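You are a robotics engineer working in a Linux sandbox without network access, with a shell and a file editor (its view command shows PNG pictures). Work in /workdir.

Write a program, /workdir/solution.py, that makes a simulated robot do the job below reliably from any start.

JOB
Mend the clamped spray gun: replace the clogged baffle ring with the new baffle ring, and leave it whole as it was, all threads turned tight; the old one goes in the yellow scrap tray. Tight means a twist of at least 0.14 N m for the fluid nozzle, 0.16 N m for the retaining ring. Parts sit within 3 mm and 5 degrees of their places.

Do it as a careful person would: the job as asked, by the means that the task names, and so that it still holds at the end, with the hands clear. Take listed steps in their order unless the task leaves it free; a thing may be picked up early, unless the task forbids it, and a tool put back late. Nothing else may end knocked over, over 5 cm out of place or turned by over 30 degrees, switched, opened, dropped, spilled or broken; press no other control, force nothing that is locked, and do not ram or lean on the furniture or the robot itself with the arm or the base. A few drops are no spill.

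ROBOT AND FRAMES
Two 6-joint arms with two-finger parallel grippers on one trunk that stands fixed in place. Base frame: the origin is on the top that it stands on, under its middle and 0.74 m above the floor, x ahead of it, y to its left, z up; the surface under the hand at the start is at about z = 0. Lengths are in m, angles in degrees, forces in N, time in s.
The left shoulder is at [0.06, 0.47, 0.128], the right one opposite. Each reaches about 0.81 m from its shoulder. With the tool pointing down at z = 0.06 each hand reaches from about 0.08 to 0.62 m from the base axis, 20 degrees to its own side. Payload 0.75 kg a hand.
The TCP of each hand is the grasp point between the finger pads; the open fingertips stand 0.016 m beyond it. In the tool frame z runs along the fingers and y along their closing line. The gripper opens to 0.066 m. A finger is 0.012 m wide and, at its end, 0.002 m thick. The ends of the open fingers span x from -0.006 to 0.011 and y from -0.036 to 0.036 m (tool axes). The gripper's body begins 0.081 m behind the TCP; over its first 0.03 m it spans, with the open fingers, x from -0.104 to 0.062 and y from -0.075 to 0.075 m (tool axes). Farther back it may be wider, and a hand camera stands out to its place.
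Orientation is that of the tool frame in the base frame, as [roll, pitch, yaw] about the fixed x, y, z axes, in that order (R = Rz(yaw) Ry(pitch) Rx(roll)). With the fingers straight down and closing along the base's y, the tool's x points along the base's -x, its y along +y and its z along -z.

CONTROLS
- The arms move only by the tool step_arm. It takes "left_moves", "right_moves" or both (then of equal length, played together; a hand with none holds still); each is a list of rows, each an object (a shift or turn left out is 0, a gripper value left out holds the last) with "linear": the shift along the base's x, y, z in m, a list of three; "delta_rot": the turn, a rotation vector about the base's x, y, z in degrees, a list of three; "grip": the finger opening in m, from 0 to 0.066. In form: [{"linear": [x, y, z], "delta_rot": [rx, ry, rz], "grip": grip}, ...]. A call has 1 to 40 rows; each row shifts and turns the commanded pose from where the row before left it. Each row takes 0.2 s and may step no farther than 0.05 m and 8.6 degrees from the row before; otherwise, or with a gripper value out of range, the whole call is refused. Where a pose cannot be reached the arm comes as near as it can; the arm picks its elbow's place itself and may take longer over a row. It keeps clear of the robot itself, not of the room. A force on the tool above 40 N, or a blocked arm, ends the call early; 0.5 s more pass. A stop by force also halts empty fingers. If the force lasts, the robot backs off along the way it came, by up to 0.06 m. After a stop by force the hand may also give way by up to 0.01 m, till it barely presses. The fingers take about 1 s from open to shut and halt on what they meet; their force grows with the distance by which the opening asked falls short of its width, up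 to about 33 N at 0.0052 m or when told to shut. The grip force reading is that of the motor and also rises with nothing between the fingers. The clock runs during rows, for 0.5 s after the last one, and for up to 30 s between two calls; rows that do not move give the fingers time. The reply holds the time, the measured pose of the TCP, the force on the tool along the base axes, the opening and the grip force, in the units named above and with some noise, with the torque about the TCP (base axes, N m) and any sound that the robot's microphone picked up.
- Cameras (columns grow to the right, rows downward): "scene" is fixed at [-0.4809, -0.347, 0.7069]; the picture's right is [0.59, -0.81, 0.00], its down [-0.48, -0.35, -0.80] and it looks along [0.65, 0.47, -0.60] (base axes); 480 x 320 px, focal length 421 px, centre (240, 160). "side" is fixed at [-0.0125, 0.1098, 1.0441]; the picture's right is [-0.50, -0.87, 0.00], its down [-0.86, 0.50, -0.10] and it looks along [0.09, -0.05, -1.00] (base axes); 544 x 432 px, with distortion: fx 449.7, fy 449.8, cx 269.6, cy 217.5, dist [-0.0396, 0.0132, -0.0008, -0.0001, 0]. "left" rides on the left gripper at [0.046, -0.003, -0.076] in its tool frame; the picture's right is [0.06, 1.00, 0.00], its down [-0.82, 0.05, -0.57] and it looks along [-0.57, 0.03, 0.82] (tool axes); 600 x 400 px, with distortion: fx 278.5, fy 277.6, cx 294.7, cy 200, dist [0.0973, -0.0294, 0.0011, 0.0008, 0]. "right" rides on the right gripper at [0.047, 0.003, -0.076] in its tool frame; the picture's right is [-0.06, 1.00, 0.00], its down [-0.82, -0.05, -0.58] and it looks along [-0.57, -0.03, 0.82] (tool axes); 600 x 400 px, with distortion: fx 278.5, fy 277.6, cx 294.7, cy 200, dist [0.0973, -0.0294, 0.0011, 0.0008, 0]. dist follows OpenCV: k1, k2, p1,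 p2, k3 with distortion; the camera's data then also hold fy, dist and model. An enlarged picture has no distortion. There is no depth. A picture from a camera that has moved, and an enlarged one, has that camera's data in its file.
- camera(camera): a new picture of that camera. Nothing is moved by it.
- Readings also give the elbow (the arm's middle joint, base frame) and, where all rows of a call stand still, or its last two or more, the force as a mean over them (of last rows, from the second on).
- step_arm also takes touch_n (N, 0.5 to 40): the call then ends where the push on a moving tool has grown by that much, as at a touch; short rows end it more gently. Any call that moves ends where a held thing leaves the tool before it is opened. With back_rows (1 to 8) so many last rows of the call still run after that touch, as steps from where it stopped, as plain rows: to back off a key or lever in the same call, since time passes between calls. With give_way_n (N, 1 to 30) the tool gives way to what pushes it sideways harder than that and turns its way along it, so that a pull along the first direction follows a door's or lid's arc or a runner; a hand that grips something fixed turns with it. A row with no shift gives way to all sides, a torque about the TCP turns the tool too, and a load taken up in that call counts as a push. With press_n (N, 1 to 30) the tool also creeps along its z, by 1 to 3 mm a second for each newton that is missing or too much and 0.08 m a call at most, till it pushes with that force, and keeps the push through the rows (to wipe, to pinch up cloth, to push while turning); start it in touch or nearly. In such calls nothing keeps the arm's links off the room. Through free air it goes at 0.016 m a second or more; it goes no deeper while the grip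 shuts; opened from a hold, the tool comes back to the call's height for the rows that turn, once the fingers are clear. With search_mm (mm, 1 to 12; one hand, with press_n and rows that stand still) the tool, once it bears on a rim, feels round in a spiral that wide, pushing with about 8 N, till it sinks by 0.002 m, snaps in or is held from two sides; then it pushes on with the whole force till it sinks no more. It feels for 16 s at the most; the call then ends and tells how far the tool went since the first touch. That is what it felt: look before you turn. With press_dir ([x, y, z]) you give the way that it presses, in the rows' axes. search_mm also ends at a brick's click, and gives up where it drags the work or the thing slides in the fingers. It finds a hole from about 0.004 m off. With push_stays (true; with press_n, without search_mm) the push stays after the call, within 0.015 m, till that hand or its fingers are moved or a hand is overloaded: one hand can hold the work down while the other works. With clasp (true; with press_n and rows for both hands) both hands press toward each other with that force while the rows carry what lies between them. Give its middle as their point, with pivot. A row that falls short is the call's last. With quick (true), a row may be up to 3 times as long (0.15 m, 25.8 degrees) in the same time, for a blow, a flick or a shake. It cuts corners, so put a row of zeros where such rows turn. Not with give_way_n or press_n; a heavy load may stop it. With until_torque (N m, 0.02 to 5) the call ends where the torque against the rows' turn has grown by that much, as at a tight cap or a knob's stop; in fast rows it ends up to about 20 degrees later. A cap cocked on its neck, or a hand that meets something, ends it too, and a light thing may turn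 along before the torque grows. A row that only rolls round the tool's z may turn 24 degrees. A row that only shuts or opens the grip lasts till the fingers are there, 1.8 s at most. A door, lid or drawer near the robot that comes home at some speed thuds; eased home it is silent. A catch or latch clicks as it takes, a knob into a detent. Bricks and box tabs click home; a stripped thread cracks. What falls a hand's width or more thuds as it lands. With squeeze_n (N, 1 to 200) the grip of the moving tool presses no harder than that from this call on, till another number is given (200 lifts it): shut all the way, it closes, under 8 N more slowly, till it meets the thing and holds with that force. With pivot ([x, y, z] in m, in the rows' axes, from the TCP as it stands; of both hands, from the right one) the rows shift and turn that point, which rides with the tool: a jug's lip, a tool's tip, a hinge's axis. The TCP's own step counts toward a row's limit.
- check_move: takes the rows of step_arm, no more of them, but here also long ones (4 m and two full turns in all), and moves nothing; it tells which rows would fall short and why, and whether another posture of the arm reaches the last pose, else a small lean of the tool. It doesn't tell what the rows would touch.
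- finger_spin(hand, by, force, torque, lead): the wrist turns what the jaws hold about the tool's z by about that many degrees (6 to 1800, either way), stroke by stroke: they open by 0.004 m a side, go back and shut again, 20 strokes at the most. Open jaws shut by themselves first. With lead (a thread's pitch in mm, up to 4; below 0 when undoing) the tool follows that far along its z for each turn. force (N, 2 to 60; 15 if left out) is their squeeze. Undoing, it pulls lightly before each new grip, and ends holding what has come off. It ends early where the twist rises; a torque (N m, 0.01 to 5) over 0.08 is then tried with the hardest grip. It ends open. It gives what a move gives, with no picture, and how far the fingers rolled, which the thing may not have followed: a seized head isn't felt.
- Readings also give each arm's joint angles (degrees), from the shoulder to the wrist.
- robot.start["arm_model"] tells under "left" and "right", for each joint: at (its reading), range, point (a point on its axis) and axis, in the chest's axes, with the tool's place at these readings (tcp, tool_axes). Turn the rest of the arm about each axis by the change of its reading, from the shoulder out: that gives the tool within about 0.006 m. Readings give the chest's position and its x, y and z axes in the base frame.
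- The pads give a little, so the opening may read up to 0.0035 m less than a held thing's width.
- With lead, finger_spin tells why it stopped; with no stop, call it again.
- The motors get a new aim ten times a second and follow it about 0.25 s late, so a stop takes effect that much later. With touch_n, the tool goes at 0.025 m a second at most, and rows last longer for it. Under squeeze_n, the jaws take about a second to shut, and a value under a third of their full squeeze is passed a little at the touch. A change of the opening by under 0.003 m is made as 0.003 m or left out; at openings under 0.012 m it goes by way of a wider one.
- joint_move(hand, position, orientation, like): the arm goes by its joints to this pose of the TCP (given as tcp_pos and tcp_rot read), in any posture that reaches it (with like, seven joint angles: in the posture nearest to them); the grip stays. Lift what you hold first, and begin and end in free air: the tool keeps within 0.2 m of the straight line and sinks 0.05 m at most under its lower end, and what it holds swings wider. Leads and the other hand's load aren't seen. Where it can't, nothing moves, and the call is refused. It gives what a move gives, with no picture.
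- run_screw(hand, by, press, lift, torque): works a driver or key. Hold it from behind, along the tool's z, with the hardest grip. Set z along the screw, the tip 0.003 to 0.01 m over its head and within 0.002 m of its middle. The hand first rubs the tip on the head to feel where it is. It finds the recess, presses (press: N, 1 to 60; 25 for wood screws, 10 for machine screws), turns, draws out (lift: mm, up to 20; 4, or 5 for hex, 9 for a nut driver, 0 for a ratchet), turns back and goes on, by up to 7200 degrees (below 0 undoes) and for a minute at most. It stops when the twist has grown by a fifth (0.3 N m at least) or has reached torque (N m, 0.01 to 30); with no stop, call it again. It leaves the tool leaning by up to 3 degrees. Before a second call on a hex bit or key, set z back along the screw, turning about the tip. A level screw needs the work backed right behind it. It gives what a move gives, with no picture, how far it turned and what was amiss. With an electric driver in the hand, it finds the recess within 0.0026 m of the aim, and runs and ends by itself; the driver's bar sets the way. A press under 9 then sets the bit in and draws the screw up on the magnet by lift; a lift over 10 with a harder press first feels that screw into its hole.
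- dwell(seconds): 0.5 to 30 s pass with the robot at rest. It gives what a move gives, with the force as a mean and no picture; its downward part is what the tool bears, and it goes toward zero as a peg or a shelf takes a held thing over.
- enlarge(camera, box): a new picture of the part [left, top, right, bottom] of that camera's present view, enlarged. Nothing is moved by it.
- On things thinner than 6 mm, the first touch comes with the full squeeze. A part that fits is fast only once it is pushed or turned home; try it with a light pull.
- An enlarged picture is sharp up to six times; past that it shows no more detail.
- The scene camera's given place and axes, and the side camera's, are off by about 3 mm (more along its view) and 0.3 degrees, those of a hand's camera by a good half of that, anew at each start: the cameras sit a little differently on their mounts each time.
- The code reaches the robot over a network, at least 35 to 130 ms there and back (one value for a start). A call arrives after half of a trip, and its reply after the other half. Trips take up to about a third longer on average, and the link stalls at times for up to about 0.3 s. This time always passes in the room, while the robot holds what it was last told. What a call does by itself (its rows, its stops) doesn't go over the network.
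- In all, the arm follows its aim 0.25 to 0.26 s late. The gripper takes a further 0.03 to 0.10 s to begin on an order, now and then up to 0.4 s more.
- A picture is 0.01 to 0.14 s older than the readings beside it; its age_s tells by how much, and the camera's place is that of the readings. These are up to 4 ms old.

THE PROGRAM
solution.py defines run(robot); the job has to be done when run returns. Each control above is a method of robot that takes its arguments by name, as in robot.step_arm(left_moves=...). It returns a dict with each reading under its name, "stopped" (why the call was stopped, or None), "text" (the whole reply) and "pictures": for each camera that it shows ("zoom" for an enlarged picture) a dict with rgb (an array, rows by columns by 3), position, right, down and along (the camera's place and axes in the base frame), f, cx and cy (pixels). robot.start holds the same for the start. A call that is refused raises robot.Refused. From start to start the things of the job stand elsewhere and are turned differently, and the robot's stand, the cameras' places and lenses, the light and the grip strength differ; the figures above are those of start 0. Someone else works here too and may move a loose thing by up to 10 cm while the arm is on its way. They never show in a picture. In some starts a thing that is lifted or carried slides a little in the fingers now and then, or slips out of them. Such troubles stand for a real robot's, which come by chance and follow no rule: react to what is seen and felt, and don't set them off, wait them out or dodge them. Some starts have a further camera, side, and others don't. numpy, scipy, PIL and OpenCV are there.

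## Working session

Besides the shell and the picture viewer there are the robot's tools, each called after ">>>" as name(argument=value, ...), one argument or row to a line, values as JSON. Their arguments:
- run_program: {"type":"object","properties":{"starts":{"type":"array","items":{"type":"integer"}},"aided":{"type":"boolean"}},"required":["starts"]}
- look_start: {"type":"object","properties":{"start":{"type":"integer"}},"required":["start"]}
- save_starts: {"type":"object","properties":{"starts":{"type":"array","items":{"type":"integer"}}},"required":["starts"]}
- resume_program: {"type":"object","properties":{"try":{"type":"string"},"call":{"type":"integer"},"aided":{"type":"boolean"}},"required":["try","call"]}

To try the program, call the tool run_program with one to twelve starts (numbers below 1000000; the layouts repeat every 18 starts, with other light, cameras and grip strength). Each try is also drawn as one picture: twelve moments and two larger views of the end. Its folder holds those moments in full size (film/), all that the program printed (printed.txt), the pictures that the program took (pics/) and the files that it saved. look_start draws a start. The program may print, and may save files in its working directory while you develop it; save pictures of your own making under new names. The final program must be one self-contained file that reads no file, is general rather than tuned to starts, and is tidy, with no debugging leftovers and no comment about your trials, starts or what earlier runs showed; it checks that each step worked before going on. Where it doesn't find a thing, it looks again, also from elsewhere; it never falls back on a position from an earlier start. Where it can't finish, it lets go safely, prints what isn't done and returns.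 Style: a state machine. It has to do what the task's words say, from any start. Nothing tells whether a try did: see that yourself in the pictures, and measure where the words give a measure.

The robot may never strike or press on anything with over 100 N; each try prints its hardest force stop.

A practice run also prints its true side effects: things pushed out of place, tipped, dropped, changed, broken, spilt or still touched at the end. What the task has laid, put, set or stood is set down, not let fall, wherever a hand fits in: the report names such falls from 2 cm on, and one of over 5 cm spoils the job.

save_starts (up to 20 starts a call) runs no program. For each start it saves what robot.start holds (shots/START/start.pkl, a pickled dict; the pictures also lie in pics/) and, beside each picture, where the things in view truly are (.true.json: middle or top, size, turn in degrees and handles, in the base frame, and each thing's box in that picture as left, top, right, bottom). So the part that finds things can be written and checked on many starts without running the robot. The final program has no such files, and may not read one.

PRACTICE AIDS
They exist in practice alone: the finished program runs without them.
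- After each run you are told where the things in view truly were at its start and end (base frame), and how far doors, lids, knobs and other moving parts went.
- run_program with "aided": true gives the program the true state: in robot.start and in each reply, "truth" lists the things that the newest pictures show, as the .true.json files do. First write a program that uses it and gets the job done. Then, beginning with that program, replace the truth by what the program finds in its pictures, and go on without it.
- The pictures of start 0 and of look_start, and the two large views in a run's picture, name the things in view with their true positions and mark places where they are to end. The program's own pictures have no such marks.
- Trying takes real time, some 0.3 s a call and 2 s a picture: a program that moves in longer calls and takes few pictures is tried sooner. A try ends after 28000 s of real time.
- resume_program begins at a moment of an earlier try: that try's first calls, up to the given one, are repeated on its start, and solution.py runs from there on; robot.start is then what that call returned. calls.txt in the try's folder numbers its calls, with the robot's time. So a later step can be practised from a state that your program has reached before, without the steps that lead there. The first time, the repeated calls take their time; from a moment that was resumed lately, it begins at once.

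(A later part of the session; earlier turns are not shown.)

```bash
cd /workdir && wc -l src/*.py && cat build.sh && cat src/a_head.py && cat src/h_job.py
```

```text
    80 src/a_head.py
   325 src/b_arm.py
    82 src/c_view.py
   179 src/d_calib.py
   305 src/e_fit.py
   107 src/f_parts.py
   242 src/g_bench.py
   602 src/h_job.py
  1922 total
#!/bin/bash
cd /workdir; cat src/*.py > solution.py; [ "$1" = final ] || cat dev_foot.py >> solution.py; python3 -m py_compile solution.py && wc -l solution.py
"""Mend the clamped spray gun: change its baffle ring and put the nose together again."""
from contextlib import suppress

import cv2
import numpy as np
import scipy.sparse as sparse
from scipy.spatial.transform import Rotation

UP = np.array([0.0, 0.0, 1.0])
MM = 0.001
FINGERTIP = 0.016       # how far the fingers' ends stand beyond the TCP


class Trouble(Exception):
    """The job cannot go on."""


class Setback(Exception):
    """A step did not work, but may after a fresh look."""


class OutOfReach(Setback):
    """An arm cannot make a move."""


# ---------------------------------------------------------------- geometry

def turn(vector):
    return Rotation.from_rotvec(vector).as_matrix()


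def turn_of(matrix):
    return Rotation.from_matrix(matrix).as_rotvec()


def unit(v):
    return v / np.linalg.norm(v, axis=-1, keepdims=True)


def nearest_rotation(matrix):
    u, _, v = np.linalg.svd(matrix)
    return u @ v


def cross_matrix(v):
    return np.cross(np.eye(3), v[..., None, :])


def wrap(angle, period=360.0):
    return (angle + period / 2) % period - period / 2


def heading(degrees):
    return np.array([np.cos(np.radians(degrees)), np.sin(np.radians(degrees)), 0.0])


def angle_between(a, b):
    return float(np.degrees(np.arctan2(np.linalg.norm(np.cross(a, b)), np.dot(a, b))))


def swing(a, b):
    """The shortest rotation that takes direction a to direction b."""
    axis = np.cross(a, b)
    size = np.linalg.norm(axis)
    return np.eye(3) if size < 1e-9 else turn(axis / size * np.radians(angle_between(a, b)))


def pointing_down(yaw):
    """Tool axes with the fingers straight down and the hand camera looking toward that heading."""
    return turn(UP * np.radians(yaw)) @ np.diag([-1.0, 1.0, -1.0])


def yaw_of(axes):
    """The heading of the hand camera once the tool is set upright."""
    across = swing(axes[:, 2], -UP) @ axes[:, 1]
    return float(np.degrees(np.arctan2(-across[0], across[1])))


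def at(xy, z):
    return np.array([xy[0], xy[1], z], float)


# ---------------------------------------------------------------- the job

ASIDE, SOCKETED, SCRAPPED, FITTED = 'laid aside', 'stood in the socket', 'put in the scrap tray', 'fitted'
STEPS = [(RETAINER, ASIDE), (CAP, ASIDE), (NOZZLE, SOCKETED), (OLD_BAFFLE, SCRAPPED),
         (NEW_BAFFLE, FITTED), (NOZZLE, FITTED), (CAP, FITTED), (RETAINER, FITTED)]
LIES_OVER = {OLD_BAFFLE: (HEAD, 0.0), NEW_BAFFLE: (HEAD, 0.0), NOZZLE: (THROAT, 0.0),
             CAP: (NOZZLE, NOZZLE.seat), RETAINER: (CAP, CAP.seat)}

# Places of the hands for looking round and for waiting: x, y, z and the heading of the camera.
SURVEY = {'left': [(0.22, 0.22, 0.32, 0), (0.16, 0.12, 0.30, -25), (0.16, 0.04, 0.24, 0), (0.16, 0.04, 0.24, -45),
                   (0.18, 0.12, 0.26, -85), (0.25, 0.16, 0.30, -130), (0.26, 0.22, 0.30, -175), (0.13, 0.21, 0.25, -175),
                   (0.20, 0.20, 0.24, -120), (0.14, 0.21, 0.22, -50), (0.06, 0.20, 0.22, 0), (0.11, 0.20, 0.24, 80),
                   (0.12, 0.12, 0.23, 45), (0.17, 0.06, 0.25, 80), (0.17, 0.02, 0.24, 40), (0.19, 0.25, 0.28, 20)],
          'right': [(0.22, -0.22, 0.32, 0), (0.06, -0.20, 0.24, 0), (0.12, -0.20, 0.22, 45), (0.18, -0.12, 0.26, 85),
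                    (0.16, -0.03, 0.24, 45), (0.16, -0.02, 0.24, 0), (0.16, -0.05, 0.25, -45), (0.15, -0.10, 0.27, -70),
                    (0.10, -0.19, 0.26, -70)]}
LOOKOUTS = {'left': [(0.06, 0.20, 0.24, 0), (0.16, 0.14, 0.25, -60), (0.20, 0.21, 0.25, -150), (0.13, 0.16, 0.24, 45)],
            'right': [(0.06, -0.20, 0.24, 0), (0.16, -0.14, 0.25, 60), (0.20, -0.21, 0.25, 150), (0.13, -0.16, 0.24, -45)]}
WAITING = {'left': (0.20, 0.27, 0.27, 0), 'right': (0.24, -0.31, 0.32, 0)}

WIDE_OPEN = 0.066
HOVER = 0.035           # how far the hand stands back from a grasp for a look
STROKE = 316            # degrees that the wrist turns between two grips
MOST_SETBACKS = 8       # in one step of the job
MOST_DETOURS = 10       # steps that are put in or done again


def resting_place(part):
    """Where a part waits while it is off the gun."""
    return SOCKETED if part is NOZZLE else ASIDE


def station(x, y, z, yaw):
    return np.array([x, y, z]), pointing_down(yaw)


class Mender:
    """The state machine. Each state is a method that returns the next one, or None at the end."""

    def __init__(self, robot):
        self.robot = robot
        self.left, self.right = Arm(robot, 'left'), Arm(robot, 'right')
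        self.steps = list(STEPS)
        self.arm, self.bench = self.left, None
        self.horns = None       # the turn of the air cap on the gun
        self.drag = 0.0         # how far it is dragged round while the retaining ring is put on
        self.seen = None        # the last sighting of the part of this step
        self.hold = None        # how it sits in the fingers, while it is free in the hand
        self.target = None      # where it is to be set down
        self.gate = 0.0         # from what height over that place on it has to be let down with care
        self.leads = []         # where a part that is sought may be
        self.setbacks = self.detours = 0

    @property
    def part(self):
        return self.steps[0][0]

    @property
    def goal(self):
        return self.steps[0][1]

    def run(self):
        state = self.survey
        while state:
            try:
                state = state()
            except (Setback, self.robot.Refused) as setback:
                print('Setback:', setback)
                self.setbacks += 1
                state = self.recover if self.setbacks <= MOST_SETBACKS else self.give_up
            except Trouble as trouble:
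                print('Trouble:', trouble)
                state = self.give_up

    # -- looking

    def sight(self, guess, reach=8 * MM, least=0.38):
        """A close look for a thing that is about where a guess has it."""
        view = self.arm.look_closely(guess.middle, guess.shape.radius + reach + 6 * MM)
        seen = view and best_fit([guess], [self.without_load(view)], reach, 0.005, 6, least)
        return seen if seen and (guess.shape is not self.part or self.bench.possible(seen)) else None

    def sight_part(self, guess):
        self.seen = self.sight(guess)
        if self.seen is None:
            self.seen = guess
            raise Setback('the %s is not where it was expected' % self.part.name)
        self.bench.follow_gun(self.seen)

    def check_hold(self):
        """See that the part is still in the hand, and whether it can be made out how it sits there."""
        if not self.grips():
            raise Setback('the %s has left the fingers' % self.part.name)
        pose, pads = self.arm.pose(), self.hold.world(self.part.tip * UP)
        view = self.arm.look_closely(self.hold.carried(*pose).middle, self.part.radius + 0.016)
        for slides, swings in ((range(0, 7, 3), range(-12, 13, 12)), (range(-6, 22, 3), range(-45, 46, 15))):
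            guesses = [Sighting(self.part, pads + tipped @ (self.hold.foot - pads) + slide * MM * UP, tipped @ self.hold.axes).carried(*pose)
                       for slide in slides for tipped in turn(np.outer(np.radians(swings), [0, 1, 0]))]
            seen = best_fit(sorted(guesses, key=lambda guess: guess.tilt), [view], 0.009, 0.005, 10, 0.45)
            if seen is not None:
                self.hold = seen.in_tool(*pose)
                return True
        return False

    def without_load(self, view):
        if self.hold is not None:
            rings = [circle(outer, z, 16)[:, :3] for _, outer, *heights in self.part.body for z in heights]
            load = view.pixels(self.hold.carried(*self.arm.pose()).world(np.vstack(rings)))
            view.hide(np.vstack([load, np.argwhere(view.hidden)[:, ::-1]]))
        return view

    def peek(self, place, distance):
        """Bring the hand to where its camera sees a place past the part in the fingers."""
        axes = self.target.tool_pose(self.hold)[1]
        self.go(place - axes @ [PAST_LOAD, 0, distance], axes)
        leaning = self.arm.pose()[1]
        if angle_between(leaning[:, 2], axes[:, 2]) > 4:
            self.arm.move((place - leaning @ [PAST_LOAD, 0, distance], leaning), may_lean=True)

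    def look_from(self, stations, *detail):
        """Pictures from those of these stations that the hand has room in and reaches; enlarged ones of a point and radius."""
        views = []
        for position, axes in stations:
            if self.bench.clearance(self.bench.obstacles(None, position * [1, 1, 0]), position, axes, WIDE_OPEN) > 0.005:
                with suppress(OutOfReach):
                    self.arm.travel(position, axes, grip=None if self.hold else WIDE_OPEN)
                    views.append(self.arm.look_closely(*detail) if detail else self.without_load(self.arm.look()))
        return list(filter(None, views))

    def look_at(self, place, *radius):
        """Pictures of a place from three sides, which differ with each setback; enlarged ones if a radius is given."""
        stations = []
        for roll in np.array([-100, 0, 100]) + wrap(25 * self.setbacks, 75):
            yaw = self.arm.bearing(place) + roll
            spot = place[:2] - 0.04 * heading(yaw)[:2] * (place[2] < 0.1)
            spot[0] = max(spot[0], 0.02)
            stations.append(station(*spot * max(1, 0.15 / np.linalg.norm(spot)), Arm.CRUISE, yaw))
        return self.look_from(stations, *((place, *radius) if radius else ()))

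    def look_round(self):
        """Pictures of this arm's whole side of the top."""
        return self.look_from([station(x, y, z, yaw + wrap(20 * self.setbacks, 60)) for x, y, z, yaw in LOOKOUTS[self.arm.name]])

    def shows_all_round(self, paint, place, radius):
        """Whether a fresh picture has that paint, or glare, all round a place."""
        disc = place + np.array([circle(share * radius, 0.0, 24)[:, :3] for share in (0.2, 0.4, 0.6, 0.8, 1.0)])
        colours = self.without_load(self.arm.look()).colours(disc).reshape(-1, 3)
        colours = colours[~np.isnan(colours[:, 0])]
        return len(colours) > 20 and np.mean(paint(colours) | (colours[:, 1] * self.arm.top_colour[1] > 250)) > 0.9

    def measure_nose(self):
        """The foot of the gun head and the turn of the air cap, from three sides of the whole nose."""
        rings, caps = [], []
        guesses = [Sighting(part, self.bench.nose + part.seat * UP) for part in (RETAINER, CAP)]
        for roll in (100, -20, -140):
            position = self.bench.nose + 0.075 * UP
            self.go(position, pointing_down(self.arm.bearing(position) + roll), grip=WIDE_OPEN)
            view = self.arm.look_closely(guesses[1].middle, 0.036)
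            for guess, found in zip(guesses, (rings, caps)):
                found += filter(None, [view and best_fit([guess], [view], 0.012, 0.005, 3, 0.4)])
        if len(rings) < 2 or len(caps) < 2:
            raise Setback('the nose of the gun cannot be made out')
        yaws = np.array([caps[0].yaw + wrap(cap.yaw - caps[0].yaw, CAP.period) for cap in caps])
        return (np.median([s.foot - s.shape.seat * UP for s in rings + caps], axis=0),
                np.clip(yaws, np.median(yaws) - 2, np.median(yaws) + 2).mean())

    def seat(self, part, rise=0.0):
        """A part as it sits on the gun."""
        return Sighting(part, self.bench.nose + (part.seat + rise) * UP, turn(UP * np.radians(self.horns - self.drag)))

    def sits_right(self, seen, askew):
        """Whether a part is down on its seat, or on its thread, and turned by no more than so much from how it belongs."""
        seat = self.seat(seen.shape, seen.shape.thread)
        return (self.bench.on_axis(seen) and seen.tilt < 3.5 and seen.foot[2] < seat.foot[2] + 3 * MM
                and (len(seen.shape.marks) == 0 or abs(wrap(seen.yaw - seat.yaw, seen.shape.period)) < askew))

    # -- handling

    def go(self, position, axes, grip=None):
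        shift, twist = self.arm.miss(position, axes)
        if np.linalg.norm(shift) < 0.03 and np.linalg.norm(twist) < 30:
            self.arm.move((position, axes), grip=grip, may_lean=True)
        else:
            self.arm.travel(position, axes, grip)

    def grips(self):
        return abs(self.arm.opening - self.part.width) < 5 * MM

    def grasp(self):
        rating, position, axes = self.bench.grasp(self.arm, self.seen)
        if rating < -1.2:
            raise Setback('the hand has no room at the ' + self.part.name)
        return position, axes

    def take(self, position, axes):
        """Shut the fingers on the part from that pose."""
        self.arm.move((position, axes), step=0.005, free=False)
        if not self.arm.settle(position, axes):
            raise Setback('the fingers do not get round the ' + self.part.name)
        if self.arm is self.left and self.bench.on_axis(self.seen):
            self.arm.relax()
        self.arm.grip(0.0)
        if not self.grips():
            raise Setback('the fingers missed the ' + self.part.name)

    def comes_up(self):
        """Whether the part in the fingers follows a pull that is too light to lift the vice."""
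        position, axes = self.arm.pose()
        for height in np.array([3, 5, 7.5, 10]) * MM:
            self.arm.move((position + height * UP, axes), step=0.002, free=False)
            rise = self.arm.pose()[0][2] - position[2]
            if rise > 4 * MM or (self.arm.push()[2] < -10 and rise < 1.5 * MM):
                break
        return rise > 4 * MM

    def let_go(self):
        self.arm.relax(free=False)
        self.arm.grip(self.part.opening if self.steps else WIDE_OPEN)
        self.hold = None

    def draw_back(self, by=HOVER):
        self.arm.shift(-by * self.arm.pose()[1][:, 2], 0.006, free=True)

    def screwing_pose(self, roll, back=0.0):
        """The pose on the gun's axis in which to grip the part, with the wrist at that roll."""
        position = self.seen.foot + (self.part.tip + FINGERTIP + back) * UP
        return position, pointing_down(self.arm.bearing(position) + roll)

    def clear_of_gun(self):
        """The height at which the part's foot is clear of what is under it on the gun."""
        under, seat = LIES_OVER[self.part]
        return self.bench.nose[2] + seat + under.height + 3 * MM

    def rise(self):
        self.arm.shift(np.clip(Arm.CRUISE - self.arm.pose()[0][2], 0, 0.06) * UP, 0.005, may_lean=True)

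    def sinks(self, height, allowance):
        """Let the part down to that height over its place, and tell whether it gets there."""
        self.arm.move(self.target.tool_pose(self.hold, height), step=0.002, free=False)
        return self.hold.carried(*self.arm.pose()).foot[2] - self.target.foot[2] < height + allowance
< truncated lines 335-396 >
...ocate if self.seen else self.search

    def locate(self):
        """Bring the hand over the part and look at it from there."""
        for _ in range(3):
            guess = self.seen
            screwed = self.part.pitch and self.bench.on_axis(guess) and self.goal != FITTED
            position, axes = self.screwing_pose(-STROKE / 2) if screwed else self.grasp()
            self.go(position - HOVER * axes[:, 2], axes, grip=self.part.opening)
            self.seen = self.sight(guess, reach=0.014)
            if self.seen is None:
                self.seen = guess
                return self.search
            if np.linalg.norm(self.seen.foot - guess.foot) < 3 * MM and angle_between(self.seen.axes[:, 2], guess.axes[:, 2]) < 5:
                break
        self.bench.follow_gun(self.seen)
        self.bench.places.pop(self.part, None)
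        if self.bench.on_gun(self.seen):
            return self.verify if self.goal == FITTED else self.unscrew if screwed and self.bench.on_axis(self.seen) else self.pick
        self.bench.places[self.part] = self.seen
        there = self.goal in (ASIDE, SOCKETED) or (self.goal == SCRAPPED and self.bench.in_tray(self.seen))
        return self.step_done() if there else self.pick

    def search(self):
        """Look for signs of the part round the place where it was last seen, and all over the top."""
        self.bench.places.pop(self.part, None)
        self.setbacks += 1
        near = self.seen.foot if self.seen else self.bench.board.foot
        views = self.look_at(near) + self.look_round()
        if len(views) < 2 or self.setbacks > MOST_SETBACKS:
            raise Setback('the %s cannot be looked for' % self.part.name)
        self.bench.update(views)
        self.leads = self.bench.leads(self.part, views, near)
        self.leads.insert(int(near[2] < 0.1), self.seat(self.part, 9 * MM).middle)
        return self.examine

    def examine(self):
        """Look closely at the next place where the part may be, however it lies there."""
        if not self.leads:
            raise Setback('the %s is nowhere to be seen' % self.part.name)
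        middle = self.leads.pop(0)
        guess = Sighting(self.part, middle - self.part.height / 2 * UP)
        views = self.look_at(middle, self.part.radius + 0.025)
        if not self.bench.on_gun(guess):
            views = [self.bench.past_columns(view) for view in views]
        seen = views and best_fit([guess], views, 0.018, 0.01, 180, 0.45)
        if not seen or not self.bench.possible(seen):
            return self.examine
        self.seen = seen
        return self.locate

    def unscrew(self):
        """Turn the part stroke by stroke till it is at the end of its thread and a light pull takes it up."""
        part = self.part
        for stroke in range(9):
            position, axes = self.screwing_pose(-STROKE / 2)
            self.take(position, axes)
            self.arm.roll(20, 5)
            self.arm.roll(STROKE - 20)
            if stroke * STROKE / 360 * part.pitch > 0.75 * part.thread and self.comes_up():
                self.hold = self.seen.in_tool(position, axes)
                return self.lift
            self.let_go()
            self.arm.roll(-STROKE)
            self.sight_part(self.seen)
        raise Trouble('the %s does not come off' % part.name)

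    def pick(self):
        planned, (position, axes) = self.seen, self.grasp()
        near = position - 0.014 * axes[:, 2]
        self.go(position - HOVER * axes[:, 2], axes)
        self.arm.move((near, axes), step=0.008)
        self.arm.settle(near, axes, across=1 * MM, along=2 * MM, degrees=1.5)
        self.sight_part(planned)
        if np.linalg.norm(self.seen.middle - planned.middle) > 3 * MM:
            raise Setback('the %s has moved' % self.part.name)
        self.take(position + self.seen.middle - planned.middle, axes)
        hold = self.seen.in_tool(*self.arm.pose())
        if not self.comes_up():
            raise Setback('the %s does not come up' % self.part.name)
        self.hold = hold
        return self.lift

    def lift(self):
        """Draw the part straight up till it is clear of what it sat on."""
        bottom = self.hold.carried(*self.arm.pose()).bottom
        rise = self.clear_of_gun() - bottom + 4 * MM if self.bench.on_gun(self.seen) else 0.02
        self.arm.shift(max(rise, 3 * MM) * UP, 0.004)
        self.check_hold()
        self.bench.places.pop(self.part, None)
        return self.carry

    def carry(self):
        """Choose how to set the part down; first somewhere else, if the hand holds it too slantwise for its place."""
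        part, bench, yaws, tilt = self.part, self.bench, range(0, 360, 15), 0
        if self.goal == ASIDE:
            self.target = bench.free_setting(self.arm, self.hold)
            return self.check_ground if self.target else self.find_place
        if self.goal == SCRAPPED:
            if bench.tray is None:
                return self.find_place
            place, tilt = bench.tray.mean(0), min(part.tilts, key=lambda tilt: abs(tilt - self.hold.slant))
        elif self.goal == SOCKETED:
            place = bench.board.foot + 1 * MM * UP
        else:
            place = self.seat(part, part.thread).foot
            yaws = self.seat(part).yaw + np.arange(0, 360, part.period) if len(part.marks) else yaws
        options = bench.settings(self.arm, self.hold, place, yaws, tilt)
        rating, self.target = options[0] if len(options) == 2 and options[0][0] > 0.5 else max(options, key=lambda option: option[0])
        if abs(self.hold.slant - tilt) > SLANTWISE and rating < 0.2:
            self.put_in((part, resting_place(part) if self.goal == FITTED else ASIDE))
            return self.carry
        return self.check_ground if self.goal == SCRAPPED else self.check_mount

    def check_ground(self):
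        """Bring the part near its place on the top or in the tray, and see that nothing else is there."""
        place, self.gate = at(self.target.middle, self.target.bottom), 4 * MM
        self.peek(place, 0.17 if abs(self.hold.slant - self.target.tilt) < SLANTWISE else 0.1)
        paint, radius = (is_yellow, 0.035) if self.goal == SCRAPPED else (is_wood, self.part.radius + 4 * MM)
        return self.approach if self.shows_all_round(paint, place, radius) else self.find_place

    def check_mount(self):
        """Bring the part near the gun or the socket, and see just where that is."""
        if self.goal == FITTED:
            shape, seat = LIES_OVER[self.part]
            guess, self.gate = Sighting(shape, self.bench.nose + seat * UP), self.part.gate - self.part.thread
        else:
            guess, self.gate = self.bench.board, SOCKET.height - 1 * MM
        self.peek(guess.middle, 0.09)
        under = self.sight(guess, reach=0.012, least=0.3)
        if guess.shape is CAP and not (under and self.sits_right(under, 5)):
            self.put_in((RETAINER, ASIDE), (CAP, FITTED))
            self.bench.places[CAP] = under or guess
            raise Setback('the air cap is no longer in its place')
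        if under is None:
            return self.find_place
        self.bench.follow_gun(under)
        if guess.shape in (HEAD, NOZZLE, CAP):
            rise = np.clip(under.foot[2] - guess.foot[2], -2 * MM, 2 * MM)
            self.bench.nose[2] += rise
            self.target.foot[2] += rise
        self.target.foot = at(under.foot, self.target.foot[2]) + 0.4 * MM * np.sqrt(max(self.setbacks - 1, 0)) * heading(137 * self.setbacks)
        return self.approach

    def approach(self):
        """Hold the part over its place, and see once more how it sits in the fingers."""
        clear = self.clear_of_gun() - self.target.foot[2] if self.goal == FITTED else self.gate
        planned = self.hold
        for height in (0.035, 0.01):
            self.arm.move(self.target.tool_pose(self.hold, clear + height), step=height, may_lean=height > 0.01)
            if not self.check_hold():
                if self.goal != FITTED:
                    return self.feel_down
                self.put_in((self.part, resting_place(self.part)))
                raise Setback('the %s cannot be made out in the fingers' % self.part.name)
            if angle_between(self.hold.axes[:, 2], planned.axes[:, 2]) > 10:
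                raise Setback('the %s has tipped in the fingers' % self.part.name)
        self.arm.move(self.target.tool_pose(self.hold, clear + 3 * MM), step=0.006)
        if clear > self.gate + 5 * MM:
            self.arm.settle(*self.target.tool_pose(self.hold, clear + 3 * MM), across=1 * MM, along=2 * MM, degrees=1.5)
        return self.lower

    def find_place(self):
        """The part's place is not as it was: look round, with the part in the hand."""
        views = self.look_round()
        self.bench.update(views)
        if self.goal == SCRAPPED:
            self.bench.tray = find_tray(views)
        raise Setback('the place for the %s had to be sought again' % self.part.name)

    def lower(self):
        """Let the part down by stages, and go on only while it follows."""
        ready = self.target.tool_pose(self.hold, self.gate + 2 * MM)
        self.arm.move(ready, step=0.003, free=False)
        self.arm.settle(*ready, across=0.35 * MM if self.goal in (FITTED, SOCKETED) else 2 * MM)
        last = -0.3 * MM if self.goal == FITTED else 0.3 * MM
        heights = self.gate - np.array([0.5, 3, 6, 11, 16]) * MM
        if not (all(self.sinks(height, 2.6 * MM) for height in heights[heights > last + 1.5 * MM]) and self.sinks(last, 3.2 * MM)):
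            raise Setback('the %s does not go down' % self.part.name)
        self.leave()
        return self.verify

    def feel_down(self):
        """Let a part that cannot be made out in the fingers down till it touches, and look for it there."""
        height = self.hold.carried(*self.arm.pose()).foot[2] - self.target.foot[2]
        while height > -0.01 and self.sinks(height, 2.6 * MM):
            height -= 3 * MM
        self.leave()
        return self.locate

    def verify(self):
        """See that the part sits where it was set down."""
        self.sight_part(self.seen)
        if self.goal != FITTED:
            self.bench.places[self.part] = self.seen
            if self.goal == SCRAPPED:
                self.bench.tray = find_tray(self.look_at(self.seen.foot) + self.look_round())
                if not self.bench.in_tray(self.seen):
                    raise Setback('the %s is not in the tray' % self.part.name)
            return self.step_done()
        if not self.sits_right(self.seen, 2 + self.setbacks / 4):
            print('The %s does not sit right yet.' % self.part.name)
            self.setbacks += 1
            return self.pick if self.setbacks <= MOST_SETBACKS else self.give_up
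        return self.tighten if self.part.pitch else self.step_done()

    def tighten(self):
        """Screw the part on stroke by stroke, in small turns near its seat, till the twist is well over tight."""
        arm, part, twists, idle = self.arm, self.part, [0.0] * 8, 0.05
        arm.move(self.screwing_pose(STROKE / 2, HOVER))
        for _ in range(8):
            self.take(*self.screwing_pose(STROKE / 2))
            arm.shift(-1.5 * MM * UP, 0.002)
            gap, turned = self.seen.foot[2] - self.seat(part).foot[2], 0
            while turned < STROKE:
                near = gap - part.pitch * turned / 360 < 1.2 * MM or twists[-1] - idle > 0.5 * part.tight
                by = min(10 if near else 40, STROKE - turned)
                arm.roll(-by, 10)
                turned += by
                twists.append(arm.twist())
                idle = np.clip(np.median(twists[8:24]), 0.02, 0.08)
                if np.mean(twists[-2:]) - idle > 1.6 * part.tight or np.mean(twists[-8:]) - idle > 1.1 * part.tight:
                    self.let_go()
                    self.draw_back()
                    self.sight_part(self.seat(part))
                    if self.seen.foot[2] - self.seat(part).foot[2] < 2 * MM:
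                        return self.step_done()
                    print('The %s jams above its seat.' % part.name)
                    self.put_in((part, resting_place(part)))
                    return self.locate
            self.let_go()
            arm.roll(STROKE)
            self.sight_part(self.seen)
        raise Trouble('the %s does not get tight' % part.name)

    def inspect(self):
        """See that the retaining ring has not dragged the air cap round; if it has, set the cap again."""
        turned = wrap(self.measure_nose()[1] - self.horns, CAP.period)
        if abs(turned) < 3.3:
            return self.finish
        print('The air cap has turned.')
        self.drag = np.clip(self.drag + 0.7 * turned, -4, 4)
        self.put_in((RETAINER, ASIDE), (CAP, FITTED), (RETAINER, FITTED))
        self.bench.places[CAP] = self.seat(CAP)
        return self.begin_step

    def recover(self):
        """Get the hand clear, with the part if it is free in the fingers, and take up the step again."""
        if self.horns is None or not self.steps:
            return self.inspect if self.horns is not None else self.survey
        lost = self.hold is not None and not self.grips()
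        if lost:
            self.seen, self.hold = self.hold.carried(*self.arm.pose()), None
            if np.hypot(*(self.seen.foot - self.bench.nose)[:2]) < 0.02:
                self.seen, lost = self.seat(self.part, self.part.thread), False
            else:
                self.seen = Sighting(self.part, self.seen.foot * [1, 1, 0])
        if self.hold is None:
            self.let_go()
        self.arm.unwind()
        self.rise()
        self.arm.fix_aim()
        if self.hold is not None:
            return self.carry
        return self.locate if self.seen and not lost else self.search

    def give_up(self):
        print('Not done:', '; '.join('%s not %s' % (part.name, goal) for part, goal in self.steps) or 'the last inspection')
        if self.hold is not None and self.grips():
            self.steps, self.detours = [(self.part, resting_place(self.part))], 0
            return self.put_down
        return self.withdraw

    def put_down(self):
        """Set down what the hand still holds when the job cannot go on."""
        state = self.carry
        try:
            while self.hold is not None:
                state = state()
        except (Setback, Trouble, self.robot.Refused) as setback:
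            print('While setting the part down:', setback)
        return self.withdraw

    def withdraw(self):
        for action in (self.let_go, self.rise, self.wait):
            try:
                action()
            except (Setback, self.robot.Refused) as setback:
                print('While letting go:', setback)
        return None

    def finish(self):
        self.wait()
        print('Done.')
        return None


def run(robot):
    Mender(robot).run()
```

```bash
cd /workdir && sed -n 250,322p src/h_job.py
```

```text
        self.arm.travel(*station(*WAITING[self.arm.name]), grip=WIDE_OPEN)

    def use(self, arm):
        """Let the other arm wait out of the way."""
        if arm is not self.arm:
            self.wait()
            self.arm = arm

    def step_done(self):
        self.steps.pop(0)
        self.setbacks, self.seen = 0, None
        return self.begin_step

    def put_in(self, *steps):
        self.detours += 1
        if self.detours > MOST_DETOURS:
            raise Trouble('too many steps had to be put in')
        self.steps[:0] = steps

    # -- states

    def survey(self):
        """Look round with both hands; calibrate the arms by those pictures and find the things in them."""
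        arms, views = [self.left, self.right], {}
        self.right.travel(*station(*WAITING['right']))
        for arm in arms:
            self.use(arm)
            arm.fix_aim()
            views[arm] = []
            for x, y, z, yaw in SURVEY[arm.name]:
                with suppress(OutOfReach):
                    arm.move(station(x, y, z + 0.005 * self.setbacks, yaw + wrap(13 * self.setbacks, 40)), may_lean=True)
                    views[arm].append(arm.look())
            arm.fingers = fixed_pixels(views[arm])
            for view in views[arm]:
                view.hidden = arm.fingers
        self.use(self.left)
        cloud = calibrate(arms, views[self.left] + views[self.right])
        for arm in arms:
            arm.top_colour = arm.top_colour * np.nanmedian(seen_colours(views[arm], TOP[::3, ::3]), axis=(0, 1))
        self.bench = Bench(views[self.left], views[self.right], cloud)
        return self.study

    def study(self):
        """Measure the nose, so that it can be put together as it was."""
        self.bench.nose, self.horns = self.measure_nose()
        self.setbacks = 0
        return self.begin_step

    def begin_step(self):
        if not self.steps:
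            return self.inspect
        self.use(self.right if self.part is OLD_BAFFLE else self.left)
        self.seen = self.bench.places.get(self.part, None if self.goal == FITTED else self.seat(self.part))
        return self.locate if self.seen else self.search

    def locate(self):
        """Bring the hand over the part and look at it from there."""
        for _ in range(3):
            guess = self.seen
            screwed = self.part.pitch and self.bench.on_axis(guess) and self.goal != FITTED
            position, axes = self.screwing_pose(-STROKE / 2) if screwed else self.grasp()
            self.go(position - HOVER * axes[:, 2], axes, grip=self.part.opening)
            self.seen = self.sight(guess, reach=0.014)
            if self.seen is None:
                self.seen = guess
                return self.search
            if np.linalg.norm(self.seen.foot - guess.foot) < 3 * MM and angle_between(self.seen.axes[:, 2], guess.axes[:, 2]) < 5:
                break
        self.bench.follow_gun(self.seen)
        self.bench.places.pop(self.part, None)
        if self.bench.on_gun(self.seen):
            return self.verify if self.goal == FITTED else self.unscrew if screwed and self.bench.on_axis(self.seen) else self.pick
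```

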